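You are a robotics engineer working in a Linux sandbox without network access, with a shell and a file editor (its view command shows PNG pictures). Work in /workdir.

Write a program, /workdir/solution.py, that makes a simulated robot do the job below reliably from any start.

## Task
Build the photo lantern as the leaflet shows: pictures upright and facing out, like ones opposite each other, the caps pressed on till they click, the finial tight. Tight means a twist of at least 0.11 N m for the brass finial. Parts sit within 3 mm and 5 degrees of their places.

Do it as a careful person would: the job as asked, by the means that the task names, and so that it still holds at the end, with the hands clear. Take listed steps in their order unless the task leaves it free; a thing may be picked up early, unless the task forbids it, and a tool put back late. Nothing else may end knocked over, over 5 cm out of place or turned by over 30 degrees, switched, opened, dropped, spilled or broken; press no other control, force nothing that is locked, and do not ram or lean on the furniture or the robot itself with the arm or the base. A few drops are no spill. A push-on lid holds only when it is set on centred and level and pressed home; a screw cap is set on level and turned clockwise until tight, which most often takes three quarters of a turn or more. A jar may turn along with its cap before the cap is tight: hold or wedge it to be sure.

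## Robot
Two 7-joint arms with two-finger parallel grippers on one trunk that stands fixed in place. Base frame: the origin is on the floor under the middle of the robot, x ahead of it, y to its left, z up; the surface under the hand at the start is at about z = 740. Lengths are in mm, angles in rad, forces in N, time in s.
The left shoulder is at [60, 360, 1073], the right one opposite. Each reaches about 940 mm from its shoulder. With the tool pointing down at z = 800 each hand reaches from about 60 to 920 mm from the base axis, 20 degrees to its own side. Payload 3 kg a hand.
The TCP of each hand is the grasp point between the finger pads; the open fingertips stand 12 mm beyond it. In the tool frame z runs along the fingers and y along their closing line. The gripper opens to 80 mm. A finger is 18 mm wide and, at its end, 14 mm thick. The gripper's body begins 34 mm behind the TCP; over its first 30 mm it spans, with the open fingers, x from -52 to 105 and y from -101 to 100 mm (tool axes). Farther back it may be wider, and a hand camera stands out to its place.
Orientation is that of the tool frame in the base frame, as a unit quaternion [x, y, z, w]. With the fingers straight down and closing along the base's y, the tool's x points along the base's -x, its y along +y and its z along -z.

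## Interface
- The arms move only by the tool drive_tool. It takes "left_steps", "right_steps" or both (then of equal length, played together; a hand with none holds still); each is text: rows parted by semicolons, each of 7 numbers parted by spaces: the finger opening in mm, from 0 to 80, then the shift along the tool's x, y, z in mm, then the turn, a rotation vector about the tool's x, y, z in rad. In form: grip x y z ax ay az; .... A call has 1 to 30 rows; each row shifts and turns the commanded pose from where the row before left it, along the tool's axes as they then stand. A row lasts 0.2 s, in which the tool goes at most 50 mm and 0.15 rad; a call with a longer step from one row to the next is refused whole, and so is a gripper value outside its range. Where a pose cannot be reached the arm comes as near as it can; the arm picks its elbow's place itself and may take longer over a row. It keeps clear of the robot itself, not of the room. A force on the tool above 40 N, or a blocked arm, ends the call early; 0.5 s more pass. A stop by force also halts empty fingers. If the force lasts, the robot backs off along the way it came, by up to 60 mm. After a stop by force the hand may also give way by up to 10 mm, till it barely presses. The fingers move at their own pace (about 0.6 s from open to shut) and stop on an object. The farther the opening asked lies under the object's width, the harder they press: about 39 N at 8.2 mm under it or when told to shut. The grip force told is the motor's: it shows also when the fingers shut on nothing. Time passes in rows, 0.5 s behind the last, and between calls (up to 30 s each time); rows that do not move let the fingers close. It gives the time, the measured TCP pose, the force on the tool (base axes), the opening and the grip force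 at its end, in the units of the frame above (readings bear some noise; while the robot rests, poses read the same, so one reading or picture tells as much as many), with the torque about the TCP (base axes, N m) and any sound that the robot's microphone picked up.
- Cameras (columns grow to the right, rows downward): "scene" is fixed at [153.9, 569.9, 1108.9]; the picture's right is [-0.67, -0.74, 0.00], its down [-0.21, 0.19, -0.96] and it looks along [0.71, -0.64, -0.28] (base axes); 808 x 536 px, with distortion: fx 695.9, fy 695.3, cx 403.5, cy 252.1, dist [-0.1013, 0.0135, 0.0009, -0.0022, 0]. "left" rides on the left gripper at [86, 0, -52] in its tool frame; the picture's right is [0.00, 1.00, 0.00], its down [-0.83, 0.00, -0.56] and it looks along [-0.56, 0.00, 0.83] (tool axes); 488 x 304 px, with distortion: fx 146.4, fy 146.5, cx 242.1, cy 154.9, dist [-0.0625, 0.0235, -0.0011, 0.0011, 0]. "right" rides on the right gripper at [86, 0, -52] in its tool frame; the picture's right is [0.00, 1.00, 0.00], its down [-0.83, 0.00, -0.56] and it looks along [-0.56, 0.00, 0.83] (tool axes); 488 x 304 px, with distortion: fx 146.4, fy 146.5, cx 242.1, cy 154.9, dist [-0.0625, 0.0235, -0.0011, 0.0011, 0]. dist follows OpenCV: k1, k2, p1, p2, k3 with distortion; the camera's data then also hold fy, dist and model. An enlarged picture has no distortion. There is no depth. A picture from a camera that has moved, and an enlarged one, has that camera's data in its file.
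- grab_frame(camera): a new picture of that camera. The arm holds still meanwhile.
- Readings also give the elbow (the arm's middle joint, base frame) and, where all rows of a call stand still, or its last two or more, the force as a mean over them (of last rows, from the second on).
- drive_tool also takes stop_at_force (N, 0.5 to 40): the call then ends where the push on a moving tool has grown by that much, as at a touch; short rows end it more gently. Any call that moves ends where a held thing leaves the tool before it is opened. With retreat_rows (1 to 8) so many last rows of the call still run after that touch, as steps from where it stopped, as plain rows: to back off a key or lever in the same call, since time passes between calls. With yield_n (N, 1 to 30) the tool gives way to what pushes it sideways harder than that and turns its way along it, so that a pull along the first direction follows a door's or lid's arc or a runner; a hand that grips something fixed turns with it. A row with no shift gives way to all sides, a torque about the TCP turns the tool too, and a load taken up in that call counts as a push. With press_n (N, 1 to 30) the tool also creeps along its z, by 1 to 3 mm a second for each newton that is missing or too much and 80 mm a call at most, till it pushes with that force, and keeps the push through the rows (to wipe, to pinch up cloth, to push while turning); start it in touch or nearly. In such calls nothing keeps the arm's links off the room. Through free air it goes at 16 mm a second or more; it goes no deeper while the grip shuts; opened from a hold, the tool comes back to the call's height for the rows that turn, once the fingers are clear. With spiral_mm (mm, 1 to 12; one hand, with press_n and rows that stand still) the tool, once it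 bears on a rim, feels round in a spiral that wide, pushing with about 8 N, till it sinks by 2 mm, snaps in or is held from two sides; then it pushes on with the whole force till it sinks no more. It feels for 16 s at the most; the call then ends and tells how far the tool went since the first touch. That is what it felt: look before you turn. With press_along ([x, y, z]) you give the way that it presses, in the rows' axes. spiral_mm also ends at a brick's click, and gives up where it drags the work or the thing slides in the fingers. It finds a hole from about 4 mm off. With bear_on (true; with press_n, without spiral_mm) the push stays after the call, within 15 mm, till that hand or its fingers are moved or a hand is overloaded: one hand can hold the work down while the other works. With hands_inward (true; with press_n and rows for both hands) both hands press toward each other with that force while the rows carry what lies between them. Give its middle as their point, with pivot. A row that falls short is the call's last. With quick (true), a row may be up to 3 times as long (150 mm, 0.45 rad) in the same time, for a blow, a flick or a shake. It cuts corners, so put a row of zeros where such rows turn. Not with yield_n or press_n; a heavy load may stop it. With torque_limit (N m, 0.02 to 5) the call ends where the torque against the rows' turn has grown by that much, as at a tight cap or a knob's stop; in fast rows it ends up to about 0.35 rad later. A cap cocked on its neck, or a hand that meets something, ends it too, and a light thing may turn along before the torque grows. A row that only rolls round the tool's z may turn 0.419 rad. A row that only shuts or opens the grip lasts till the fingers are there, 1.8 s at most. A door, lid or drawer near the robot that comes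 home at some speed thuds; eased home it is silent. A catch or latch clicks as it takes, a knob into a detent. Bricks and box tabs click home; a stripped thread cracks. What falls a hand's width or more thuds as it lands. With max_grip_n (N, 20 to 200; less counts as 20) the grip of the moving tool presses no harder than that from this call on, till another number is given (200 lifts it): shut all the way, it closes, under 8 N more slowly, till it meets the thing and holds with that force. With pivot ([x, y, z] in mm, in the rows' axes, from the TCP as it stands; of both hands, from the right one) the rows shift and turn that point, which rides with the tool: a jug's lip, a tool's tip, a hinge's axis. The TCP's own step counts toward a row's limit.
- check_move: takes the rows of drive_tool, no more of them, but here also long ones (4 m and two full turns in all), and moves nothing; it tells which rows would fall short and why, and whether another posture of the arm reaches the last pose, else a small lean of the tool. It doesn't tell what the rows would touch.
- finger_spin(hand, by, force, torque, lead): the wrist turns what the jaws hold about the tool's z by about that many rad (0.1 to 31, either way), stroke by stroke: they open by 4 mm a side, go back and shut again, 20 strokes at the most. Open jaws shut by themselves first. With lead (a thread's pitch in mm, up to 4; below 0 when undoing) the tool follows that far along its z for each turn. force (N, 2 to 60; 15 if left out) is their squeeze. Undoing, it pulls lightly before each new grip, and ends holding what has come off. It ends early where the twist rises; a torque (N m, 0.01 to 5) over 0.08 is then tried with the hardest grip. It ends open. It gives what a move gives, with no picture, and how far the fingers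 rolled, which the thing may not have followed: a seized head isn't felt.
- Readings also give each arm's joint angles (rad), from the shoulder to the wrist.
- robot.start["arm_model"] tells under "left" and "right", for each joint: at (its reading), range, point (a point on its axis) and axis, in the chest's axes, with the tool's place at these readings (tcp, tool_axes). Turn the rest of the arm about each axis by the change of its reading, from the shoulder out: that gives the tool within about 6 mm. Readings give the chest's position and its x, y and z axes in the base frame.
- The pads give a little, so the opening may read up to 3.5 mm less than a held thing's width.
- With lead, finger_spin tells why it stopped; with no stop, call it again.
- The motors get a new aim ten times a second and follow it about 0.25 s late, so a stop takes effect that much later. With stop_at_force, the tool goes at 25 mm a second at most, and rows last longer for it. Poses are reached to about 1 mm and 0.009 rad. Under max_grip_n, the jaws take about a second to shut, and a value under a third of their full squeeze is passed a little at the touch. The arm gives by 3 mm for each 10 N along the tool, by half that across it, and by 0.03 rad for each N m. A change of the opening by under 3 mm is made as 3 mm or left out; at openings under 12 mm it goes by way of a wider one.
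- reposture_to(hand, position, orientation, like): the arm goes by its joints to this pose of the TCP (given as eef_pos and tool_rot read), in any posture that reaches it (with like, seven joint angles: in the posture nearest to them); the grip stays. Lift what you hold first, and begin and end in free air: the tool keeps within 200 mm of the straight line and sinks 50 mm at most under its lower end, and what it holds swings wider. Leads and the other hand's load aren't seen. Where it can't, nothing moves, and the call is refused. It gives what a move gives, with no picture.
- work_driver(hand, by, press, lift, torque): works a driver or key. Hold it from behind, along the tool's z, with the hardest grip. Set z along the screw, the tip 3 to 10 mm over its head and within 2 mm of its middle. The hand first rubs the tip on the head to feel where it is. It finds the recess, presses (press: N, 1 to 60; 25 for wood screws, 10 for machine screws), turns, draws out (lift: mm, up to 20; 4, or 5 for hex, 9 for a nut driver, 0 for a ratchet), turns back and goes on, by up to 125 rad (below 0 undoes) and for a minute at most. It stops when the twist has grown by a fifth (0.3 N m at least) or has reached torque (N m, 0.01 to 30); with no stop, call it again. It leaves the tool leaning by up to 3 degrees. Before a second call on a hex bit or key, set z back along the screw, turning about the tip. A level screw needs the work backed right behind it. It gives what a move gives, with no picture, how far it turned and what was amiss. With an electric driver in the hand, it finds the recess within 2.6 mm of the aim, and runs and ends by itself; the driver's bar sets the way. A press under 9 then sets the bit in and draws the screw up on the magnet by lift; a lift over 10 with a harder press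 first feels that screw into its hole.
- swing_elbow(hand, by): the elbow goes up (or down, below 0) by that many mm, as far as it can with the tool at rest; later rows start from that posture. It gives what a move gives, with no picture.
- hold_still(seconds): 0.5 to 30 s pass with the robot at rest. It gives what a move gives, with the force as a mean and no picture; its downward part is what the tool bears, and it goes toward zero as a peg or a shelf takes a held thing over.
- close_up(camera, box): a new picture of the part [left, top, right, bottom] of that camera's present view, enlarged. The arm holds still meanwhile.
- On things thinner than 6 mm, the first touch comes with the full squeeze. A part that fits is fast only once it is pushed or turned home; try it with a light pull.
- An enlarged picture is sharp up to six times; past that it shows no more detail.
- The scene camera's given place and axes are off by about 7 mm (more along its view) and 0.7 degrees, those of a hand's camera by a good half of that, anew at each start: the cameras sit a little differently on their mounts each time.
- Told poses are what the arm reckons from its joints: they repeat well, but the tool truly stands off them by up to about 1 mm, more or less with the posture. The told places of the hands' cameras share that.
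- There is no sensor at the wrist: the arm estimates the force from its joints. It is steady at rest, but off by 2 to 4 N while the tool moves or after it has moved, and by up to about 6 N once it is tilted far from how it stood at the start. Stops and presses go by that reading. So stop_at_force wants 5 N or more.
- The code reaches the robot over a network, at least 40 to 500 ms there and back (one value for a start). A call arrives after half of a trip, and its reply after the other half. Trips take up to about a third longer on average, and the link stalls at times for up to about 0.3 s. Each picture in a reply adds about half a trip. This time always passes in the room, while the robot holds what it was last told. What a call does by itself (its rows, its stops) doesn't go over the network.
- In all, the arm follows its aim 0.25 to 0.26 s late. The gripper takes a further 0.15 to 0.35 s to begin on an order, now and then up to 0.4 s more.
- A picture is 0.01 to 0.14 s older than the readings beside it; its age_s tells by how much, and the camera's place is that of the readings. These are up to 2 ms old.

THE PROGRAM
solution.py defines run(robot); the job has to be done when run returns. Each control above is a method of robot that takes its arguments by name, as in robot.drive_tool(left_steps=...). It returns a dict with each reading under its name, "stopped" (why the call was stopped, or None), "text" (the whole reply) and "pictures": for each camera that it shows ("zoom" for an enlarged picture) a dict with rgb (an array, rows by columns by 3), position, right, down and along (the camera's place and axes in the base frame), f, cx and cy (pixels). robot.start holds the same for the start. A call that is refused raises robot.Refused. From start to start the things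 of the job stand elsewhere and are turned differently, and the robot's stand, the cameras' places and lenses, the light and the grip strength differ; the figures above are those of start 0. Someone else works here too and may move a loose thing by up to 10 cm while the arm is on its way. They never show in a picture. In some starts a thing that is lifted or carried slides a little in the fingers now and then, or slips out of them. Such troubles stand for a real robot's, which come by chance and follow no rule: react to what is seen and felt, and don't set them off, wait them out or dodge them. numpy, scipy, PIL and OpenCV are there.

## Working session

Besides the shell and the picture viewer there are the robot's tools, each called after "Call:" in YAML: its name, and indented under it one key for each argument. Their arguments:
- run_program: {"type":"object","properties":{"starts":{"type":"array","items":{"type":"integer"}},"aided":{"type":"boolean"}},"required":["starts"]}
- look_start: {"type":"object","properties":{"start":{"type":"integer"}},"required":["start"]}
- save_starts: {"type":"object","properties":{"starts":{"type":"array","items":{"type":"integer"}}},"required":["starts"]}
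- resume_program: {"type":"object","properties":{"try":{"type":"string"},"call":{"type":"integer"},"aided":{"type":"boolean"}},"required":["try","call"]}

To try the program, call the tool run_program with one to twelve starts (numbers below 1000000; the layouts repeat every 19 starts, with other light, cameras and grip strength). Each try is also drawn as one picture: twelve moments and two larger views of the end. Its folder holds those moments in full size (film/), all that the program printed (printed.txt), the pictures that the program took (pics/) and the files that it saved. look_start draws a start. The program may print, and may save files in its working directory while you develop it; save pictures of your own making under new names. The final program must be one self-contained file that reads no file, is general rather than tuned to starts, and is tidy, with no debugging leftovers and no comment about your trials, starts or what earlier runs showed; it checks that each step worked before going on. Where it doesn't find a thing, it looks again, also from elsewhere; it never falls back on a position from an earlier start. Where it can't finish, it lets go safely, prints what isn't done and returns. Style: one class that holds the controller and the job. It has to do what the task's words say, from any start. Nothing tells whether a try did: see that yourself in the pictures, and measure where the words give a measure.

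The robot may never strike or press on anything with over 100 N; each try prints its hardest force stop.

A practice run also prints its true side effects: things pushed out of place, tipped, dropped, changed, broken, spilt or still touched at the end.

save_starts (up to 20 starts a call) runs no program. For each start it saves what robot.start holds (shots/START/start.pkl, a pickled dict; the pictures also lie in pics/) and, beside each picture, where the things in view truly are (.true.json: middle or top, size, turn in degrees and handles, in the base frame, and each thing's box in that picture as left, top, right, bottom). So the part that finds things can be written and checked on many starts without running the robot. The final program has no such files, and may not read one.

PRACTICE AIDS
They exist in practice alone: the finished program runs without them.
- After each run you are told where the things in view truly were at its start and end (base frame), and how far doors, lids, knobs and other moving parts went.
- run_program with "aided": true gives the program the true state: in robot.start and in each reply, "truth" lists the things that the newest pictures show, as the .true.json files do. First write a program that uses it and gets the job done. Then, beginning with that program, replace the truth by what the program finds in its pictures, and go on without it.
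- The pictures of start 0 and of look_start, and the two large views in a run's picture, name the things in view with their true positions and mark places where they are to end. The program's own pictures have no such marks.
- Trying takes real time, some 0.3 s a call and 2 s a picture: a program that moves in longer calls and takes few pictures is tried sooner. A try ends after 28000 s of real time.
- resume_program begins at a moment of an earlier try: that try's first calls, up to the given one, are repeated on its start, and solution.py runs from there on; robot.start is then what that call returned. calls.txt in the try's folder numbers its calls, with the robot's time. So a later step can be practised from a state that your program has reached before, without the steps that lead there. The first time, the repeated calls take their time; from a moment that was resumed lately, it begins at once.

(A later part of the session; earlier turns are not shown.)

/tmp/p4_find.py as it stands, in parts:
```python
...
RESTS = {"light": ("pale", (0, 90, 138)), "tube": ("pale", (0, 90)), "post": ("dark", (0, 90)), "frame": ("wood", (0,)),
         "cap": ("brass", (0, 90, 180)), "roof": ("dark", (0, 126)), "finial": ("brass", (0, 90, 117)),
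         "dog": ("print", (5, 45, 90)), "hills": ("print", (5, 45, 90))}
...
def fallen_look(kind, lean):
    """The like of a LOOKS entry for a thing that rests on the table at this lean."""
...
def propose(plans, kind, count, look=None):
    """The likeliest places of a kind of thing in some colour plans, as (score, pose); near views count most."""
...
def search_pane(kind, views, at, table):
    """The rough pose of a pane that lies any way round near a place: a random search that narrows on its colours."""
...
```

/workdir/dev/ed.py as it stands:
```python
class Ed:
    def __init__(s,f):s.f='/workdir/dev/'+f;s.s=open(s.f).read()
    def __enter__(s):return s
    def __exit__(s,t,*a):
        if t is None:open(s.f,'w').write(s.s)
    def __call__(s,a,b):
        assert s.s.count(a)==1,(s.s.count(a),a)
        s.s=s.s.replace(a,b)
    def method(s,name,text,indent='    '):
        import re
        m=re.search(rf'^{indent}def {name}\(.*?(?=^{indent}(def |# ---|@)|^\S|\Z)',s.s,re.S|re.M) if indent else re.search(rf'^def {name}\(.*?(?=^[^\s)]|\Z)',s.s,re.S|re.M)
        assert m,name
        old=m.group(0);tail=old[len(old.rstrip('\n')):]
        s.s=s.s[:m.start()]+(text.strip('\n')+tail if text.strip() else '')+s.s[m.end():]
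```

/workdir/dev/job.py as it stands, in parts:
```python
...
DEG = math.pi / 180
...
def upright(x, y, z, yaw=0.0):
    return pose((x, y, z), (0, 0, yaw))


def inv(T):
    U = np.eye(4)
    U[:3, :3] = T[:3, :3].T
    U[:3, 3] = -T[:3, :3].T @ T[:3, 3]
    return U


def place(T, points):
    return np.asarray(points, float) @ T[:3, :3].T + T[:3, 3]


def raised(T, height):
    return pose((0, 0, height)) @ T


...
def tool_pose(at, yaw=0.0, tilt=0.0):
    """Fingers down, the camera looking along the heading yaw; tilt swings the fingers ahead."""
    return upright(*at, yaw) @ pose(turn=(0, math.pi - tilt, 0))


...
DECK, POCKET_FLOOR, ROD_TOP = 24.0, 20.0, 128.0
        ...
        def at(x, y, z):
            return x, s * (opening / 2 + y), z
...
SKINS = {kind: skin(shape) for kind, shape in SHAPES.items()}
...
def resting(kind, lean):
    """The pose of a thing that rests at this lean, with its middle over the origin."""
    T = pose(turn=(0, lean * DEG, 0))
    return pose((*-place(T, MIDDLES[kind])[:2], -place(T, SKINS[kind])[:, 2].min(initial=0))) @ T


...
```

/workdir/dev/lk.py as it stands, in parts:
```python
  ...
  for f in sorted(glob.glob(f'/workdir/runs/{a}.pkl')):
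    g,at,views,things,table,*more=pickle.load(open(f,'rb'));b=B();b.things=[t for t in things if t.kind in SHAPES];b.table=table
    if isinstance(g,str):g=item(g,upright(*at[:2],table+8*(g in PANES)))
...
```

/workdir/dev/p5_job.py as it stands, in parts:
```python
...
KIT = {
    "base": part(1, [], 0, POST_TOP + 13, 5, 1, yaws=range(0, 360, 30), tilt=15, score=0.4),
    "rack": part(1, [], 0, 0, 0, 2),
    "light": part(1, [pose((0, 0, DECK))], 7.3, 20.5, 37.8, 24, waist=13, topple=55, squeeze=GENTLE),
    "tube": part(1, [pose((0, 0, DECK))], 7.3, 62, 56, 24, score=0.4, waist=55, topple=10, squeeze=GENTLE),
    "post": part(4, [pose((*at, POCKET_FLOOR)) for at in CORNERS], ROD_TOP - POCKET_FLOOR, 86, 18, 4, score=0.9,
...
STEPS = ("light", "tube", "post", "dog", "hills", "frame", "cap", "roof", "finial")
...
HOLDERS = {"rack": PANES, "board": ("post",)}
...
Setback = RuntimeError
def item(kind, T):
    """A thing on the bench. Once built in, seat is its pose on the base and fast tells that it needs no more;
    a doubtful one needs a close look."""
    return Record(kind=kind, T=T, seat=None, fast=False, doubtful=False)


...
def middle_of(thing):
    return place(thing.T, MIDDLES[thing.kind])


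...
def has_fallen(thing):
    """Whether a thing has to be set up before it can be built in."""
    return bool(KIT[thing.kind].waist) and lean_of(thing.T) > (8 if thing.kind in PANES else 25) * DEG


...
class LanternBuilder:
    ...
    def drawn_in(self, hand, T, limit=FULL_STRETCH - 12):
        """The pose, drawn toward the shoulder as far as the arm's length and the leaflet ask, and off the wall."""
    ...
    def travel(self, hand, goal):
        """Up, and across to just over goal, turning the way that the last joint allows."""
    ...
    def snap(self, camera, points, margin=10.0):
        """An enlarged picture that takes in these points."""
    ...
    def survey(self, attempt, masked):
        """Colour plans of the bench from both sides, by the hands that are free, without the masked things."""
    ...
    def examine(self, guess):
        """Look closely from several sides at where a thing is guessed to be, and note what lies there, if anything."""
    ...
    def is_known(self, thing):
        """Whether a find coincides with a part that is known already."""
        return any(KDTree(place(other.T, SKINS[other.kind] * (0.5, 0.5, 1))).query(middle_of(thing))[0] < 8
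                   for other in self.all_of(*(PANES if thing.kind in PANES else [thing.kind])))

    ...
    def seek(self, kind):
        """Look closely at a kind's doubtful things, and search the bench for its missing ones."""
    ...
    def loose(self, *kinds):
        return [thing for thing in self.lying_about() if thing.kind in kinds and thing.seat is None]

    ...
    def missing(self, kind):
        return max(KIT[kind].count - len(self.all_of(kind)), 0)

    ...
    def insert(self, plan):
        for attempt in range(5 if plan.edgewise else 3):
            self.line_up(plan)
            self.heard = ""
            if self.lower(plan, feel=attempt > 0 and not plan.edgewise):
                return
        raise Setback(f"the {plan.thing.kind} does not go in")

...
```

```bash
cd /workdir/dev; for s in 144 145; do grep -E "RESULT|SETUP slide|Error|REPORT|press<slide" /workdir/runs/048_start$s/log.txt | cut -c1-200; done
```

```text
SETUP slide dog left at [654.57 229.08 756.08] yaw -60 tilt 0 to [639.24 241.93 740.88] turn 0
#219 t265.7 l press<slide<slide n4 {'press_n': 8} p[655.3,229.0,754.2] F[-2.9,-2.6,7.8] Mz-0.06 w0.0/30.4 q1.95,-0.83  
#220 t268.1 l press<slide<slide n9 {'press_n': 8} p[641.2,240.7,754.1] F[1.5,-3.9,8.0] Mz-0.05 w0.0/31.3 q2.02,-0.84  
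RESULT wanted [-15.32  12.86   0.  ] 0 got [-12.64  11.49   0.  ] 0
SETUP slide dog left at [641.93 240.57 756.08] yaw -60 tilt 0 to [606.93 179.95 740.88] turn 35
#259 t347.4 l press<slide<slide n4 {'press_n': 8} p[642.8,240.8,754.4] F[-2.3,0.6,7.4] Mz-0.1 w0.0/31.2 q2.01,-0.83  
#260 t353.8 l press<slide<slide n28 {'press_n': 8} p[608.7,180.2,754.2] F[1.5,1.9,9.0] Mz-0.19 w0.0/31.0 q2.08,-0.21  
RESULT wanted [-35.   -60.62   0.  ] 35 got [-33.32 -61.1    0.  ] 32
SETUP slide dog left at [608.61 179.46 756.08] yaw -60 tilt 0 to [628.61 214.11 740.88] turn -35
#299 t430.4 l press<slide<slide n4 {'press_n': 8} p[609.1,178.8,754.1] F[-2.8,-0.4,7.9] Mz-0.09 w0.0/30.7 q2.07,-0.73  
#300 t434.2 l press<slide<slide n16 {'press_n': 8} p[628.6,212.4,754.1] F[-1.7,-2.2,7.1] Mz-0.13 w0.0/31.0 q2.04,-1.29  
RESULT wanted [20.   34.64  0.  ] -35 got [20.24 33.44 -0.  ] -27
SETUP slide dog left at [628.85 212.91 756.08] yaw -60 tilt 0 to [663.85 273.53 740.88] turn 0
#339 t515.4 l press<slide<slide n4 {'press_n': 8} p[629.7,212.4,754.2] F[-4.5,-0.3,9.1] Mz-0.07 w0.0/30.7 q2.03,-0.79  
#340 t521.7 l press<slide<slide n28 {'press_n': 8} p[664.8,273.3,754.0] F[-3.3,-4.2,7.2] Mz0.06 w0.0/31.0 q1.94,-0.90  
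RESULT wanted [35.   60.62  0.  ] 0 got [36.45 60.66  0.  ] 0
SETUP slide post left at [652.9  157.13 774.01] yaw -45 tilt 10 to [641.1  201.38 749.52] turn 0
#246 t314.5 l press<slide<slide n4 {'press_n': 8} p[654.0,156.9,771.5] F[-2.7,-0.9,7.9] Mz0.19 w0.0/22.8 q1.99,-0.64  
#247 t318.4 l press<slide<slide n16 {'press_n': 8} p[647.5,194.1,771.7] F[1.4,-2.4,8.1] Mz0.08 w0.0/22.6 q2.06,-0.71  
RESULT wanted [-6.95 39.39  0.  ] 0 got [-6.65 36.87  0.31] 1
SETUP slide post left at [647.34 195.43 774.32] yaw -30 tilt 10 to [629.24 267.8  749.83] turn 35
#282 t385.5 l press<slide<slide n4 {'press_n': 8} p[648.4,194.6,771.7] F[-1.1,-0.8,8.4] Mz0.18 w0.0/22.4 q2.07,-0.36  
#283 t392.2 l press<slide<slide n30 {'press_n': 8} p[637.8,267.1,771.6] F[0.6,-4.4,7.5] Mz0.42 w0.0/23.0 q2.16,0.08  
RESULT wanted [-12.16  68.94   0.  ] 35 got [-9.68 67.61 -0.35] 23
SETUP slide post left at [637.66 269.9  773.96] yaw -150 tilt -10 to [638.66 227.07 749.47] turn -35
#317 t453.8 l press<slide<slide n4 {'press_n': 8} p[638.2,269.5,771.7] F[-0.4,-2.2,7.8] Mz0.37 w0.0/22.6 q2.14,-2.15  
#318 t458.1 l press<slide<slide n18 {'press_n': 8} p[646.3,226.9,771.6] F[-0.4,2.6,8.9] Mz0.25 w0.0/22.3 q2.09,-2.65  
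RESULT wanted [  6.95 -39.39   0.  ] -35 got [  7.29 -38.6   -0.07] -24
SETUP slide post left at [639.01 227.87 772.51] yaw -0 tilt 0 to [651.16 296.8  749.41] turn 0
#356 t532.5 l press<slide<slide n4 {'press_n': 8} p[638.5,227.7,770.2] F[-2.0,-1.0,7.1] Mz0.32 w0.0/22.2 q2.02,0.22  
#357 t539.0 l press<slide<slide n29 {'press_n': 8} p[651.2,296.9,770.2] F[-0.8,-4.7,8.4] Mz0.32 w0.0/23.0 q2.02,0.09  
RESULT wanted [12.16 68.94  0.  ] 0 got [12.13 68.08 -0.06] 1
```

```bash
cd /workdir/dev; cat > /tmp/e.py <<'E'
import sys;sys.path.insert(0,'/workdir/dev')
from ed import Ed
with Ed('p5_job.py') as e:
    e('''        known, spent = base.T, [thing for thing in self.loose(*STEPS) if not has_fallen(thing)]
''','''        known = base.T
        spent = [thing for thing in self.loose(*STEPS) if not has_fallen(thing) and not self.over_base(middle_of(thing))]
''')
    e('''    def behind_leaflet(self, T):''','''    def over_base(self, at):
        return np.abs(place(inv(self.base.T), at)[:2]).max() < 64

    def behind_leaflet(self, T):''')
    e('''        for yaw in math.atan2(*(at - hand.shoulder)[1::-1]) + hand.side * np.array(sides) * DEG:
            spot = place(upright(*at[:2], self.table, yaw), (-30, 0, 160))
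            self.travel(hand, self.drawn_in(hand, tool_pose(spot, yaw)))
            views.append(self.snap(hand.name, (*at[:2], self.table + 20), np.ptp(SKINS[kind], axis=0).max() / 2 + margin))
''','''        focus = (*at[:2], np.clip(at[2], self.table + 20, self.table + (140 if self.over_base(at) else 20)))
        for yaw in math.atan2(*(at - hand.shoulder)[1::-1]) + hand.side * np.array(sides) * DEG:
            self.travel(hand, self.drawn_in(hand, tool_pose(place(upright(*focus, yaw), (-30, 0, 140)), yaw)))
            views.append(self.snap(hand.name, focus, np.ptp(SKINS[kind], axis=0).max() / 2 + margin))
''')
    e('''        rough, best = search_pane(kind, views, at, self.table), (None, 0.55)
''','''        rough, best = search_pane(kind, views, at, self.table, 140 if self.over_base(at) else 70), (None, 0.55)
''')
    e('''        for floors, leans in (((0, 12), RESTS[kind][1]), ((0,), (12, 25, 45, 65, 78))):
''','''        levels = (0, 12)
        if self.over_base(at):
            levels = (max(DECK, place(guess.T, SKINS[kind])[:, 2].min() - self.table), DECK, 0)
        for floors, leans in ((levels, RESTS[kind][1]), (levels[:1], (12, 25, 45, 65, 78))):
''')
    e.method('seek','''    def seek(self, kind):
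        """Look closely at a kind's doubtful things, and search the bench and the lantern for its missing ones."""
        doubtful = [thing for thing in self.loose(kind) if thing.doubtful]
        self.things = [thing for thing in self.things if all(thing is not other for other in doubtful)]
        for thing in doubtful:
            self.examine(thing)
        tried, harmless = [], [*HOLDERS] + ["base"] * (RESTS[kind][0] not in ("brass", "wood"))
        for attempt, outlook in enumerate((0, 3, 1, 2)):
            if attempt == 2 and self.missing(kind):
                self.examine(item(kind, raised(self.base.T, max(KIT[kind].seats[0][2, 3], DECK + 22))))
            if not self.missing(kind):
                return
            plans = self.survey(outlook, [thing for thing in self.things if thing.kind not in harmless])
            places = [(max(abs(T[1, 3]) - 420, 0) / 100 - score, T @ resting(kind, lean)) for lean in RESTS[kind][1]
                      for score, T in propose(plans, kind, 5, fallen_look(kind, lean))]
            for _, T in sorted(places, key=first):
                guess = item(kind, T)
                fresh = all(math.dist(middle_of(guess)[:2], at) > 16 for at in tried) and not self.behind_leaflet(T)
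                if self.missing(kind) and fresh and len(tried) < 2 * attempt + 1 and not self.is_known(guess):
                    tried.append(middle_of(guess)[:2])
                    self.examine(guess)
''')
    e('''            thing.seat = None
            raise Setback(f"the {thing.kind} is not in the lantern")''','''            thing.seat, thing.doubtful = None, True
            raise Setback(f"the {thing.kind} is not in the lantern")''')
with Ed('p4_find.py') as e:
    e('def search_pane(kind, views, at, table):','def search_pane(kind, views, at, table, height):')
    e('(*(at[:2] + 50), table + 70)','(*(at[:2] + 50), table + height)')
E
python3 /tmp/e.py; sed -i 's/b.things=\[t for t in things if t.kind in SHAPES\];/b.things=[t for t in things if t.kind in SHAPES];b.base=b.all_of("base")[0];/' lk.py
cat > /tmp/x.drops <<'E'
{152:([('post',0,140),('post',0,.7),('post',1,.95),('post',0,190)],'post'),
 153:([('post',1,160),('post',0,.8),('post',0,220),('post',1,125)],'post'),
 154:([('post',0,.6),('post',1,150),('post',0,260),('post',0,.85)],'post'),
 155:([('post',2,135),('post',0,180),('post',0,.75),('dog',0,.85)],'dog'),
 156:([('post',3,170),('dog',0,.75),('dog',1,250),('hills',0,.9)],'hills'),
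 157:([('dog',0,210),('dog',1,.8),('hills',0,280),('hills',1,.7)],'hills'),
 158:([('dog',0,.65),('dog',1,180),('hills',0,.8),('hills',1,230)],'hills'),
 159:([('tube',0,.85),('post',2,210),('dog',1,.95),('hills',1,260)],'hills'),
 160:([('light',0,.85),('post',0,.5),('dog',0,300),('hills',0,.6)],'hills'),
 161:([('frame',0,.9),('cap',0,180),('roof',0,.9)],'roof'),
 162:([('frame',0,.75),('cap',2,210),('roof',0,.8)],'roof'),
 163:([('post',1,240),('frame',0,.97),('roof',0,210)],'roof'),
 0:([],None)}
E
python3 build.py "None,0,'/tmp/x.drops'"; python3 /tmp/undef.py | grep -v "^unused"; python3 lk.py 046_start151/look16[17]* 046_start147/look363
```

```text
no attr set()
long [308, 511, 522, 529, 552, 957, 1034, 1151, 1252, 1357, 1458, 1633, 1748, 1762, 1801, 1810, 1947, 2010, 2072, 2321]
046_start151/look1619 roof [842. 456.] None 17s
046_start151/look1670 roof [784. -16.] None 25s
046_start147/look363 post [914.  72.] post [916.  73. 749.] face [ 0. -0.  1.] lean 90 head 167 sup 0.73 0s
```

Call:
run_program:
  starts: [152,153,154,155,156,157,158,159,160,161,162,163]

```text
start 152: the program ran to its end; ended at 1225 s after 788 calls; force stops 0; side effects: none; picture: runs/049_start152/film.png
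truly, at the start (base frame, mm): lantern base middle [760.0, 23.0, 804.0], turned -94.0 degrees; battery tea light middle [678.0, 147.0, 760.0], turned -170.0 degrees; diffuser tube middle [638.0, 288.0, 775.0], turned -160.0 degrees; top frame middle [718.0, -317.0, 752.0], turned -74.0 degrees; lantern roof middle [755.0, -146.0, 766.0], turned -112.0 degrees; corner post middle [868.0, -92.0, 798.0], turned -87.0 degrees; dog picture pane middle [747.0, 311.0, 791.0], turned -89.0 degrees; corner post middle [871.0, -148.0, 798.0], turned -87.0 degrees; hills picture pane middle [749.0, 199.0, 791.0], turned -89.0 degrees; corner post middle [873.0, -204.0, 798.0], turned -87.0 degrees; dog picture pane middle [839.0, 200.0, 791.0], turned -89.0 degrees; corner post middle [876.0, -260.0, 798.0], turned -87.0 degrees; hills picture pane middle [837.0, 312.0, 791.0], turned -89.0 degrees; push cap middle [650.0, 65.0, 747.0], turned 170.0 degrees; push cap middle [603.0, 85.0, 747.0], turned 170.0 degrees; push cap middle [641.0, -40.0, 747.0], turned 147.0 degrees
truly, at the end (base frame, mm): lantern base middle [755.0, 41.0, 804.0], turned -98.0 degrees; battery tea light middle [756.0, 42.0, 784.0], turned 107.0 degrees; diffuser tube middle [756.0, 42.0, 799.0], turned 163.0 degrees; top frame middle [705.0, -341.0, 752.0], turned -93.0 degrees; lantern roof middle [792.0, -215.0, 766.0], turned -91.0 degrees; corner post middle [647.0, -237.0, 749.0], turned 45.0 degrees; dog picture pane middle [747.0, 311.0, 791.0], turned -89.0 degrees; corner post middle [682.0, 142.0, 749.0], turned -1.0 degrees; hills picture pane middle [749.0, 199.0, 791.0], turned -89.0 degrees; corner post middle [717.0, 91.0, 805.0], turned -94.0 degrees; dog picture pane middle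 [839.0, 200.0, 791.0], turned -89.0 degrees; corner post middle [668.0, -123.0, 749.0], turned -169.0 degrees; hills picture pane middle [837.0, 312.0, 791.0], turned -89.0 degrees; push cap middle [650.0, 65.0, 747.0], turned 170.0 degrees; push cap middle [603.0, 85.0, 747.0], turned 170.0 degrees; push cap middle [641.0, -40.0, 747.0], turned 147.0 degrees
gave up post
The lantern is built.

start 153: the program ran to its end; ended at 604 s after 505 calls; force stops 0; side effects: none; picture: runs/049_start153/film.png
truly, at the start (base frame, mm): lantern base middle [719.0, 31.0, 804.0], turned -91.0 degrees; battery tea light middle [605.0, 171.0, 760.0], turned -166.0 degrees; diffuser tube middle [651.0, 264.0, 775.0], turned -147.0 degrees; top frame middle [745.0, -329.0, 752.0], turned -99.0 degrees; lantern roof middle [724.0, -103.0, 766.0], turned -96.0 degrees; corner post middle [857.0, -4.0, 798.0], turned -80.0 degrees; dog picture pane middle [751.0, 344.0, 791.0], turned -88.0 degrees; corner post middle [866.0, -60.0, 798.0], turned -80.0 degrees; hills picture pane middle [755.0, 232.0, 791.0], turned -88.0 degrees; corner post middle [875.0, -115.0, 798.0], turned -80.0 degrees; dog picture pane middle [845.0, 236.0, 791.0], turned -88.0 degrees; corner post middle [884.0, -170.0, 798.0], turned -80.0 degrees; hills picture pane middle [841.0, 347.0, 791.0], turned -88.0 degrees; push cap middle [597.0, 77.0, 747.0], turned -161.0 degrees; push cap middle [597.0, 117.0, 747.0], turned 177.0 degrees; push cap middle [596.0, -10.0, 747.0], turned -177.0 degrees
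truly, at the end (base frame, mm): lantern base middle [719.0, 32.0, 804.0], turned -91.0 degrees; battery tea light middle [718.0, 31.0, 784.0], turned 164.0 degrees; diffuser tube middle [719.0, 32.0, 799.0], turned -178.0 degrees; top frame middle [745.0, -329.0, 752.0], turned -99.0 degrees; lantern roof middle [703.0, -104.0, 766.0], turned -80.0 degrees; corner post middle [764.0, 77.0, 805.0], turned -91.0 degrees; dog picture pane middle [751.0, 344.0, 791.0], turned -88.0 degrees; corner post middle [758.0, -79.0, 749.0], turned -150.0 degrees; hills picture pane middle [755.0, 232.0, 791.0], turned -88.0 degrees; corner post middle [833.0, -121.0, 749.0], turned -167.0 degrees; dog picture pane middle [845.0, 236.0, 791.0], turned -88.0 degrees; corner post middle [807.0, -117.0, 749.0], turned -158.0 degrees; hills picture pane middle [841.0, 347.0, 791.0], turned -88.0 degrees; push cap middle [597.0, 77.0, 747.0], turned -161.0 degrees; push cap middle [597.0, 117.0, 747.0], turned 177.0 degrees; push cap middle [596.0, -10.0, 747.0], turned -177.0 degrees
gave up post
The lantern is built.

start 154: the program ran to its end; ended at 612 s after 424 calls; force stops 0; side effects: ln post2 was dropped, not set down; ln post1 was dropped, not set down; ln post3 was dropped, not set down; picture: runs/049_start154/film.png
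truly, at the start (base frame, mm): lantern base middle [714.0, 31.0, 804.0], turned -75.0 degrees; battery tea light middle [615.0, 150.0, 760.0], turned 175.0 degrees; diffuser tube middle [674.0, 252.0, 775.0], turned -149.0 degrees; top frame middle [698.0, -275.0, 752.0], turned -100.0 degrees; lantern roof middle [733.0, -156.0, 766.0], turned -90.0 degrees; corner post middle [834.0, -147.0, 798.0], turned -94.0 degrees; dog picture pane middle [764.0, 304.0, 791.0], turned -84.0 degrees; corner post middle [830.0, -203.0, 798.0], turned -94.0 degrees; hills picture pane middle [775.0, 193.0, 791.0], turned -84.0 degrees; corner post middle [826.0, -259.0, 798.0], turned -94.0 degrees; dog picture pane middle [864.0, 202.0, 791.0], turned -84.0 degrees; corner post middle [822.0, -315.0, 798.0], turned -94.0 degrees; hills picture pane middle [853.0, 313.0, 791.0], turned -84.0 degrees; push cap middle [678.0, 174.0, 747.0], turned -173.0 degrees; push cap middle [675.0, 141.0, 747.0], turned -164.0 degrees; push cap middle [672.0, -73.0, 747.0], turned -175.0 degrees
truly, at the end (base frame, mm): lantern base middle [714.0, 31.0, 804.0], turned -75.0 degrees; battery tea light middle [714.0, 31.0, 784.0], turned 160.0 degrees; diffuser tube middle [715.0, 31.0, 799.0], turned 165.0 degrees; top frame middle [698.0, -275.0, 752.0], turned -100.0 degrees; lantern roof middle [729.0, -161.0, 766.0], turned -93.0 degrees; corner post middle [770.0, -1.0, 805.0], turned -76.0 degrees; dog picture pane middle [764.0, 304.0, 791.0], turned -84.0 degrees; corner post middle [809.0, -128.0, 798.0], turned -116.0 degrees; hills picture pane middle [775.0, 193.0, 791.0], turned -84.0 degrees; corner post middle [651.0, -97.0, 749.0], turned -121.0 degrees; dog picture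 pane middle [864.0, 202.0, 791.0], turned -84.0 degrees; corner post middle [773.0, -74.0, 749.0], turned 72.0 degrees; hills picture pane middle [853.0, 313.0, 791.0], turned -84.0 degrees; push cap middle [678.0, 174.0, 747.0], turned -173.0 degrees; push cap middle [675.0, 141.0, 747.0], turned -164.0 degrees; push cap middle [670.0, -70.0, 747.0], turned -175.0 degrees
gave up post
The lantern is built.

start 155: the program ran to its end; ended at 2372 s after 1265 calls; force stops 0; side effects: none; picture: runs/049_start155/film.png
truly, at the start (base frame, mm): lantern base middle [714.0, 22.0, 804.0], turned -103.0 degrees; battery tea light middle [672.0, 150.0, 760.0], turned 176.0 degrees; diffuser tube middle [671.0, 234.0, 775.0], turned -173.0 degrees; top frame middle [689.0, -274.0, 752.0], turned -116.0 degrees; lantern roof middle [737.0, -119.0, 766.0], turned -86.0 degrees; corner post middle [906.0, -63.0, 798.0], turned -108.0 degrees; dog picture pane middle [766.0, 284.0, 791.0], turned -69.0 degrees; corner post middle [888.0, -116.0, 798.0], turned -108.0 degrees; hills picture pane middle [806.0, 180.0, 791.0], turned -69.0 degrees; corner post middle [871.0, -170.0, 798.0], turned -108.0 degrees; dog picture pane middle [890.0, 212.0, 791.0], turned -69.0 degrees; corner post middle [853.0, -223.0, 798.0], turned -108.0 degrees; hills picture pane middle [850.0, 316.0, 791.0], turned -69.0 degrees; push cap middle [601.0, 99.0, 747.0], turned 173.0 degrees; push cap middle [574.0, 38.0, 747.0], turned -175.0 degrees; push cap middle [599.0, -5.0, 747.0], turned 173.0 degrees
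truly, at the end (base frame, mm): lantern base middle [714.0, 22.0, 804.0], turned -103.0 degrees; battery tea light middle [714.0, 21.0, 784.0], turned 118.0 degrees; diffuser tube middle [713.0, 23.0, 799.0], turned 127.0 degrees; top frame middle [689.0, -274.0, 752.0], turned -116.0 degrees; lantern roof middle [727.0, -148.0, 766.0], turned -86.0 degrees; corner post middle [768.0, 55.0, 805.0], turned -103.0 degrees; dog picture pane middle [620.0, 342.0, 741.0], turned -16.0 degrees; corner post middle [660.0, -12.0, 805.0], turned -13.0 degrees; hills picture pane middle [806.0, 179.0, 791.0], turned -68.0 degrees; corner post middle [680.0, 76.0, 805.0], turned 77.0 degrees; dog picture pane middle [670.0, 32.0, 807.0], turned -103.0 degrees; corner post middle [748.0, -32.0, 805.0], turned -103.0 degrees; hills picture pane middle [848.0, 316.0, 791.0], turned -68.0 degrees; push cap middle [601.0, 99.0, 747.0], turned 173.0 degrees; push cap middle [574.0, 38.0, 747.0], turned -175.0 degrees; push cap middle [599.0, -5.0, 747.0], turned 173.0 degrees
gave up dog
The lantern is built.

start 156: the program ran to its end; ended at 2594 s after 1784 calls; force stops 0; side effects: none; picture: runs/049_start156/film.png
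truly, at the start (base frame, mm): lantern base middle [763.0, 20.0, 804.0], turned -59.0 degrees; battery tea light middle [666.0, 213.0, 760.0], turned -168.0 degrees; diffuser tube middle [658.0, 301.0, 775.0], turned 176.0 degrees; top frame middle [675.0, -298.0, 752.0], turned -82.0 degrees; lantern roof middle [707.0, -161.0, 766.0], turned -87.0 degrees; corner post middle [841.0, -159.0, 798.0], turned -96.0 degrees; dog picture pane middle [779.0, 309.0, 791.0], turned -89.0 degrees; corner post middle [835.0, -215.0, 798.0], turned -96.0 degrees; hills picture pane middle [780.0, 197.0, 791.0], turned -89.0 degrees; corner post middle [829.0, -271.0, 798.0], turned -96.0 degrees; dog picture pane middle [870.0, 198.0, 791.0], turned -89.0 degrees; corner post middle [823.0, -326.0, 798.0], turned -96.0 degrees; hills picture pane middle [869.0, 310.0, 791.0], turned -89.0 degrees; push cap middle [644.0, 91.0, 747.0], turned 162.0 degrees; push cap middle [649.0, -78.0, 747.0], turned -168.0 degrees; push cap middle [635.0, 1.0, 747.0], turned 150.0 degrees
truly, at the end (base frame, mm): lantern base middle [712.0, -85.0, 804.0], turned -73.0 degrees; battery tea light middle [712.0, -84.0, 784.0], turned 161.0 degrees; diffuser tube middle [713.0, -86.0, 799.0], turned 145.0 degrees; top frame middle [675.0, -298.0, 752.0], turned -82.0 degrees; lantern roof middle [619.0, 280.0, 766.0], turned -87.0 degrees; corner post middle [768.0, -114.0, 805.0], turned -72.0 degrees; dog picture pane middle [755.0, -72.0, 807.0], turned 107.0 degrees; corner post middle [822.0, -79.0, 749.0], turned -76.0 degrees; hills picture pane middle [899.0, 323.0, 763.0], turned -83.0 degrees; corner post middle [682.0, -141.0, 805.0], turned -165.0 degrees; dog picture pane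 middle [668.0, -91.0, 809.0], turned -76.0 degrees; corner post middle [742.0, -29.0, 805.0], turned 19.0 degrees; hills picture pane middle [706.0, -76.0, 847.0], turned 16.0 degrees; push cap middle [644.0, 91.0, 747.0], turned 162.0 degrees; push cap middle [620.0, -200.0, 747.0], turned -138.0 degrees; push cap middle [640.0, 159.0, 747.0], turned 90.0 degrees
gave up post
gave up hills
The lantern is built.

start 157: the program ran to its end; ended at 1713 s after 1564 calls; force stops 0; side effects: none; picture: runs/049_start157/film.png
truly, at the start (base frame, mm): lantern base middle [730.0, 14.0, 804.0], turned -66.0 degrees; battery tea light middle [624.0, 144.0, 760.0], turned -164.0 degrees; diffuser tube middle [658.0, 301.0, 775.0], turned -177.0 degrees; top frame middle [630.0, -258.0, 752.0], turned -86.0 degrees; lantern roof middle [768.0, -151.0, 766.0], turned -109.0 degrees; corner post middle [877.0, -114.0, 798.0], turned -91.0 degrees; dog picture pane middle [761.0, 324.0, 791.0], turned -97.0 degrees; corner post middle [876.0, -170.0, 798.0], turned -91.0 degrees; hills picture pane middle [748.0, 213.0, 791.0], turned -97.0 degrees; corner post middle [876.0, -226.0, 798.0], turned -91.0 degrees; dog picture pane middle [837.0, 202.0, 791.0], turned -97.0 degrees; corner post middle [875.0, -282.0, 798.0], turned -91.0 degrees; hills picture pane middle [851.0, 314.0, 791.0], turned -97.0 degrees; push cap middle [573.0, 28.0, 747.0], turned -179.0 degrees; push cap middle [582.0, 65.0, 747.0], turned -155.0 degrees; push cap middle [583.0, -8.0, 747.0], turned 160.0 degrees
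truly, at the end (base frame, mm): lantern base middle [730.0, 14.0, 804.0], turned -66.0 degrees; battery tea light middle [730.0, 14.0, 784.0], turned -155.0 degrees; diffuser tube middle [730.0, 14.0, 799.0], turned 162.0 degrees; top frame middle [630.0, -258.0, 752.0], turned -86.0 degrees; lantern roof middle [768.0, -151.0, 766.0], turned -109.0 degrees; corner post middle [753.0, 74.0, 805.0], turned -66.0 degrees; dog picture pane middle [771.0, 32.0, 807.0], turned -66.0 degrees; corner post middle [707.0, -46.0, 805.0], turned -66.0 degrees; hills picture pane middle [742.0, 188.0, 741.0], turned 80.0 degrees; corner post middle [670.0, 37.0, 805.0], turned -65.0 degrees; dog picture pane middle [689.0, -5.0, 807.0], turned -66.0 degrees; corner post middle [789.0, -9.0, 805.0], turned -66.0 degrees; hills picture pane middle [712.0, 55.0, 807.0], turned -156.0 degrees; push cap middle [573.0, 28.0, 747.0], turned -179.0 degrees; push cap middle [582.0, 65.0, 747.0], turned -155.0 degrees; push cap middle [583.0, -8.0, 747.0], turned 160.0 degrees
gave up hills
The lantern is built.

start 158: the program ran to its end; ended at 1483 s after 1106 calls; force stops 0; side effects: none; picture: runs/049_start158/film.png
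truly, at the start (base frame, mm): lantern base middle [707.0, 35.0, 804.0], turned -97.0 degrees; battery tea light middle [680.0, 176.0, 760.0], turned -168.0 degrees; diffuser tube middle [671.0, 267.0, 775.0], turned -169.0 degrees; top frame middle [680.0, -286.0, 752.0], turned -99.0 degrees; lantern roof middle [721.0, -162.0, 766.0], turned -84.0 degrees; corner post middle [827.0, -78.0, 798.0], turned -84.0 degrees; dog picture pane middle [742.0, 308.0, 791.0], turned -89.0 degrees; corner post middle [833.0, -134.0, 798.0], turned -84.0 degrees; hills picture pane middle [745.0, 196.0, 791.0], turned -89.0 degrees; corner post middle [839.0, -190.0, 798.0], turned -84.0 degrees; dog picture pane middle [835.0, 198.0, 791.0], turned -89.0 degrees; corner post middle [845.0, -245.0, 798.0], turned -84.0 degrees; hills picture pane middle [832.0, 310.0, 791.0], turned -89.0 degrees; push cap middle [591.0, 82.0, 747.0], turned 161.0 degrees; push cap middle [596.0, 47.0, 747.0], turned 152.0 degrees; push cap middle [579.0, 4.0, 747.0], turned 161.0 degrees
truly, at the end (base frame, mm): lantern base middle [707.0, 35.0, 804.0], turned -97.0 degrees; battery tea light middle [708.0, 34.0, 784.0], turned 50.0 degrees; diffuser tube middle [708.0, 34.0, 799.0], turned 124.0 degrees; top frame middle [680.0, -286.0, 752.0], turned -99.0 degrees; lantern roof middle [721.0, -162.0, 766.0], turned -84.0 degrees; corner post middle [758.0, 74.0, 805.0], turned -100.0 degrees; dog picture pane middle [759.0, 302.0, 759.0], turned 102.0 degrees; corner post middle [669.0, 85.0, 805.0], turned -8.0 degrees; hills picture pane middle [702.0, -10.0, 807.0], turned -7.0 degrees; corner post middle [657.0, -5.0, 805.0], turned -8.0 degrees; dog picture pane middle [663.0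, 40.0, 807.0], turned -97.0 degrees; corner post middle [747.0, -16.0, 805.0], turned -8.0 degrees; hills picture pane middle [713.0, 80.0, 807.0], turned 174.0 degrees; push cap middle [591.0, 82.0, 747.0], turned 161.0 degrees; push cap middle [596.0, 47.0, 747.0], turned 152.0 degrees; push cap middle [579.0, 4.0, 747.0], turned 161.0 degrees
gave up dog
The lantern is built.

start 159: the program ran to its end; ended at 1377 s after 973 calls; force stops 0; side effects: none; picture: runs/049_start159/film.png
truly, at the start (base frame, mm): lantern base middle [757.0, 31.0, 804.0], turned -109.0 degrees; battery tea light middle [637.0, 172.0, 760.0], turned 172.0 degrees; diffuser tube middle [626.0, 250.0, 775.0], turned -159.0 degrees; top frame middle [676.0, -264.0, 752.0], turned -92.0 degrees; lantern roof middle [734.0, -139.0, 766.0], turned -59.0 degrees; corner post middle [843.0, -149.0, 798.0], turned -93.0 degrees; dog picture pane middle [749.0, 326.0, 791.0], turned -80.0 degrees; corner post middle [840.0, -205.0, 798.0], turned -93.0 degrees; hills picture pane middle [770.0, 216.0, 791.0], turned -80.0 degrees; corner post middle [838.0, -261.0, 798.0], turned -93.0 degrees; dog picture pane middle [858.0, 232.0, 791.0], turned -80.0 degrees; corner post middle [835.0, -317.0, 798.0], turned -93.0 degrees; hills picture pane middle [838.0, 343.0, 791.0], turned -80.0 degrees; push cap middle [643.0, 106.0, 747.0], turned -171.0 degrees; push cap middle [602.0, 57.0, 747.0], turned 172.0 degrees; push cap middle [624.0, -15.0, 747.0], turned -172.0 degrees
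truly, at the end (base frame, mm): lantern base middle [728.0, 50.0, 804.0], turned -114.0 degrees; battery tea light middle [729.0, 50.0, 784.0], turned -92.0 degrees; diffuser tube middle [729.0, 50.0, 799.0], turned -179.0 degrees; top frame middle [676.0, -264.0, 752.0], turned -92.0 degrees; lantern roof middle [734.0, -139.0, 766.0], turned -59.0 degrees; corner post middle [788.0, 73.0, 805.0], turned -115.0 degrees; dog picture pane middle [769.0, 32.0, 807.0], turned 66.0 degrees; corner post middle [669.0, 28.0, 805.0], turned -115.0 degrees; hills picture pane middle [747.0, 92.0, 807.0], turned 156.0 degrees; corner post middle [751.0, -9.0, 805.0], turned -111.0 degrees; dog picture pane middle [780.0, 141.0, 756.0], turned -24.0 degrees; corner post middle [706.0, 110.0, 805.0], turned -25.0 degrees; hills picture pane middle [710.0, 9.0, 807.0], turned -24.0 degrees; push cap middle [643.0, 106.0, 747.0], turned -171.0 degrees; push cap middle [602.0, 57.0, 747.0], turned 172.0 degrees; push cap middle [624.0, -15.0, 747.0], turned -172.0 degrees
The lantern is built.

start 160: the program ran to its end; ended at 2238 s after 1402 calls; force stops 0; side effects: none; picture: runs/049_start160/film.png
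truly, at the start (base frame, mm): lantern base middle [753.0, 25.0, 804.0], turned -61.0 degrees; battery tea light middle [618.0, 186.0, 760.0], turned 171.0 degrees; diffuser tube middle [669.0, 280.0, 775.0], turned 166.0 degrees; top frame middle [685.0, -318.0, 752.0], turned -81.0 degrees; lantern roof middle [778.0, -160.0, 766.0], turned -92.0 degrees; corner post middle [908.0, -116.0, 798.0], turned -93.0 degrees; dog picture pane middle [747.0, 306.0, 791.0], turned -89.0 degrees; corner post middle [905.0, -172.0, 798.0], turned -93.0 degrees; hills picture pane middle [749.0, 194.0, 791.0], turned -89.0 degrees; corner post middle [902.0, -228.0, 798.0], turned -93.0 degrees; dog picture pane middle [839.0, 195.0, 791.0], turned -89.0 degrees; corner post middle [899.0, -284.0, 798.0], turned -93.0 degrees; hills picture pane middle [837.0, 307.0, 791.0], turned -89.0 degrees; push cap middle [615.0, 116.0, 747.0], turned 177.0 degrees; push cap middle [625.0, 45.0, 747.0], turned 152.0 degrees; push cap middle [600.0, -17.0, 747.0], turned -160.0 degrees
truly, at the end (base frame, mm): lantern base middle [711.0, 5.0, 804.0], turned -63.0 degrees; battery tea light middle [712.0, 4.0, 784.0], turned -174.0 degrees; diffuser tube middle [712.0, 5.0, 799.0], turned 133.0 degrees; top frame middle [685.0, -318.0, 752.0], turned -81.0 degrees; lantern roof middle [778.0, -160.0, 766.0], turned -92.0 degrees; corner post middle [731.0, 65.0, 805.0], turned -64.0 degrees; dog picture pane middle [752.0, 24.0, 807.0], turned 116.0 degrees; corner post middle [691.0, -56.0, 805.0], turned -65.0 degrees; hills picture pane middle [691.0, 45.0, 807.0], turned -154.0 degrees; corner post middle [771.0, -15.0, 805.0], turned -60.0 degrees; dog picture pane middle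 [672.0, -16.0, 807.0], turned -63.0 degrees; corner post middle [651.0, 25.0, 805.0], turned -64.0 degrees; hills picture pane middle [864.0, 2.0, 741.0], turned 95.0 degrees; push cap middle [620.0, 280.0, 747.0], turned -168.0 degrees; push cap middle [625.0, 45.0, 747.0], turned 152.0 degrees; push cap middle [627.0, -202.0, 747.0], turned -130.0 degrees
gave up hills
The lantern is built.

start 161: the program ran to its end; ended at 2539 s after 1704 calls; force stops 0; side effects: none; picture: runs/049_start161/film.png
truly, at the start (base frame, mm): lantern base middle [714.0, 14.0, 804.0], turned -75.0 degrees; battery tea light middle [700.0, 131.0, 760.0], turned 168.0 degrees; diffuser tube middle [676.0, 290.0, 775.0], turned 159.0 degrees; top frame middle [714.0, -313.0, 752.0], turned -77.0 degrees; lantern roof middle [723.0, -135.0, 766.0], turned -106.0 degrees; corner post middle [860.0, -112.0, 798.0], turned -90.0 degrees; dog picture pane middle [764.0, 341.0, 791.0], turned -93.0 degrees; corner post middle [860.0, -168.0, 798.0], turned -90.0 degrees; hills picture pane middle [757.0, 229.0, 791.0], turned -93.0 degrees; corner post middle [860.0, -224.0, 798.0], turned -90.0 degrees; dog picture pane middle [847.0, 224.0, 791.0], turned -93.0 degrees; corner post middle [860.0, -280.0, 798.0], turned -90.0 degrees; hills picture pane middle [853.0, 336.0, 791.0], turned -93.0 degrees; push cap middle [599.0, 117.0, 747.0], turned 158.0 degrees; push cap middle [594.0, 26.0, 747.0], turned -172.0 degrees; push cap middle [594.0, 80.0, 747.0], turned -168.0 degrees
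truly, at the end (base frame, mm): lantern base middle [714.0, 14.0, 804.0], turned -75.0 degrees; battery tea light middle [714.0, 13.0, 784.0], turned -177.0 degrees; diffuser tube middle [714.0, 13.0, 799.0], turned 114.0 degrees; top frame middle [677.0, -43.0, 822.0], turned -117.0 degrees; lantern roof middle [674.0, -210.0, 766.0], turned 178.0 degrees; corner post middle [682.0, -42.0, 805.0], turned -78.0 degrees; dog picture pane middle [758.0, 25.0, 807.0], turned 105.0 degrees; corner post middle [660.0, 46.0, 805.0], turned -75.0 degrees; hills picture pane middle [725.0, -30.0, 807.0], turned 15.0 degrees; corner post middle [769.0, -19.0, 805.0], turned -74.0 degrees; dog picture pane middle [671.0, 1.0, 807.0], turned -75.0 degrees; corner post middle [746.0, 69.0, 805.0], turned -77.0 degrees; hills picture pane middle [704.0, 58.0, 807.0], turned -165.0 degrees; push cap middle [659.0, 45.0, 867.0], turned 160.0 degrees; push cap middle [682.0, -42.0, 867.0], turned -119.0 degrees; push cap middle [746.0, 69.0, 867.0], turned -154.0 degrees
gave up frame
gave up roof
The lantern is built.

start 162: the program ran to its end; ended at 3111 s after 1796 calls; force stops 0; side effects: none; picture: runs/049_start162/film.png
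truly, at the start (base frame, mm): lantern base middle [710.0, 24.0, 804.0], turned -75.0 degrees; battery tea light middle [631.0, 158.0, 760.0], turned 150.0 degrees; diffuser tube middle [647.0, 237.0, 775.0], turned 152.0 degrees; top frame middle [664.0, -265.0, 752.0], turned -72.0 degrees; lantern roof middle [707.0, -122.0, 766.0], turned -82.0 degrees; corner post middle [848.0, -137.0, 798.0], turned -97.0 degrees; dog picture pane middle [739.0, 309.0, 791.0], turned -90.0 degrees; corner post middle [841.0, -192.0, 798.0], turned -97.0 degrees; hills picture pane middle [740.0, 197.0, 791.0], turned -90.0 degrees; corner post middle [835.0, -248.0, 798.0], turned -97.0 degrees; dog picture pane middle [830.0, 198.0, 791.0], turned -90.0 degrees; corner post middle [828.0, -304.0, 798.0], turned -97.0 degrees; hills picture pane middle [829.0, 310.0, 791.0], turned -90.0 degrees; push cap middle [588.0, 96.0, 747.0], turned 179.0 degrees; push cap middle [596.0, 63.0, 747.0], turned 163.0 degrees; push cap middle [584.0, -5.0, 747.0], turned -158.0 degrees
truly, at the end (base frame, mm): lantern base middle [701.0, 39.0, 804.0], turned -72.0 degrees; battery tea light middle [702.0, 39.0, 784.0], turned 139.0 degrees; diffuser tube middle [702.0, 39.0, 799.0], turned 111.0 degrees; top frame middle [710.0, -124.0, 757.0], turned -81.0 degrees; lantern roof middle [710.0, -124.0, 766.0], turned -81.0 degrees; corner post middle [673.0, -18.0, 805.0], turned -69.0 degrees; dog picture pane middle [744.0, 54.0, 807.0], turned 108.0 degrees; corner post middle [758.0, 11.0, 805.0], turned -68.0 degrees; hills picture pane middle [716.0, -4.0, 807.0], turned 18.0 degrees; corner post middle [730.0, 96.0, 805.0], turned -160.0 degrees; dog picture pane middle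 [659.0, 24.0, 807.0], turned -71.0 degrees; corner post middle [645.0, 67.0, 805.0], turned -72.0 degrees; hills picture pane middle [688.0, 82.0, 807.0], turned -162.0 degrees; push cap middle [588.0, 96.0, 747.0], turned 179.0 degrees; push cap middle [730.0, 96.0, 867.0], turned 135.0 degrees; push cap middle [758.0, 11.0, 867.0], turned 177.0 degrees
gave up frame
gave up cap
gave up roof
The lantern is built.

start 163: the program ran to its end; ended at 3035 s after 1808 calls; force stops 1, the hardest at 43 N; side effects: none; picture: runs/049_start163/film.png
truly, at the start (base frame, mm): lantern base middle [720.0, 21.0, 804.0], turned -108.0 degrees; battery tea light middle [676.0, 150.0, 760.0], turned -154.0 degrees; diffuser tube middle [615.0, 251.0, 775.0], turned -164.0 degrees; top frame middle [690.0, -321.0, 752.0], turned -63.0 degrees; lantern roof middle [723.0, -132.0, 766.0], turned -85.0 degrees; corner post middle [863.0, -152.0, 798.0], turned -101.0 degrees; dog picture pane middle [764.0, 296.0, 791.0], turned -92.0 degrees; corner post middle [853.0, -207.0, 798.0], turned -101.0 degrees; hills picture pane middle [760.0, 184.0, 791.0], turned -92.0 degrees; corner post middle [842.0, -262.0, 798.0], turned -101.0 degrees; dog picture pane middle [850.0, 181.0, 791.0], turned -92.0 degrees; corner post middle [831.0, -317.0, 798.0], turned -101.0 degrees; hills picture pane middle [854.0, 293.0, 791.0], turned -92.0 degrees; push cap middle [615.0, 79.0, 747.0], turned -174.0 degrees; push cap middle [586.0, 30.0, 747.0], turned 167.0 degrees; push cap middle [599.0, -8.0, 747.0], turned -175.0 degrees
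truly, at the end (base frame, mm): lantern base middle [720.0, 21.0, 804.0], turned -108.0 degrees; battery tea light middle [720.0, 21.0, 784.0], turned 128.0 degrees; diffuser tube middle [721.0, 21.0, 799.0], turned 162.0 degrees; top frame middle [729.0, -123.0, 764.0], turned -31.0 degrees; lantern roof middle [724.0, -133.0, 766.0], turned -85.0 degrees; corner post middle [777.0, 50.0, 805.0], turned -108.0 degrees; dog picture pane middle [763.0, 7.0, 807.0], turned 71.0 degrees; corner post middle [748.0, -35.0, 805.0], turned -17.0 degrees; hills picture pane middle [735.0, 64.0, 807.0], turned 162.0 degrees; corner post middle [663.0, -7.0, 805.0], turned -18.0 degrees; dog picture pane middle [677.0, 36.0, 807.0], turned -108.0 degrees; corner post middle [691.0, 78.0, 805.0], turned -110.0 degrees; hills picture pane middle [706.0, -22.0, 807.0], turned -18.0 degrees; push cap middle [777.0, 50.0, 867.0], turned 170.0 degrees; push cap middle [691.0, 78.0, 867.0], turned 148.0 degrees; push cap middle [749.0, -35.0, 867.0], turned 107.0 degrees
gave up frame
gave up roof
The lantern is built.
```

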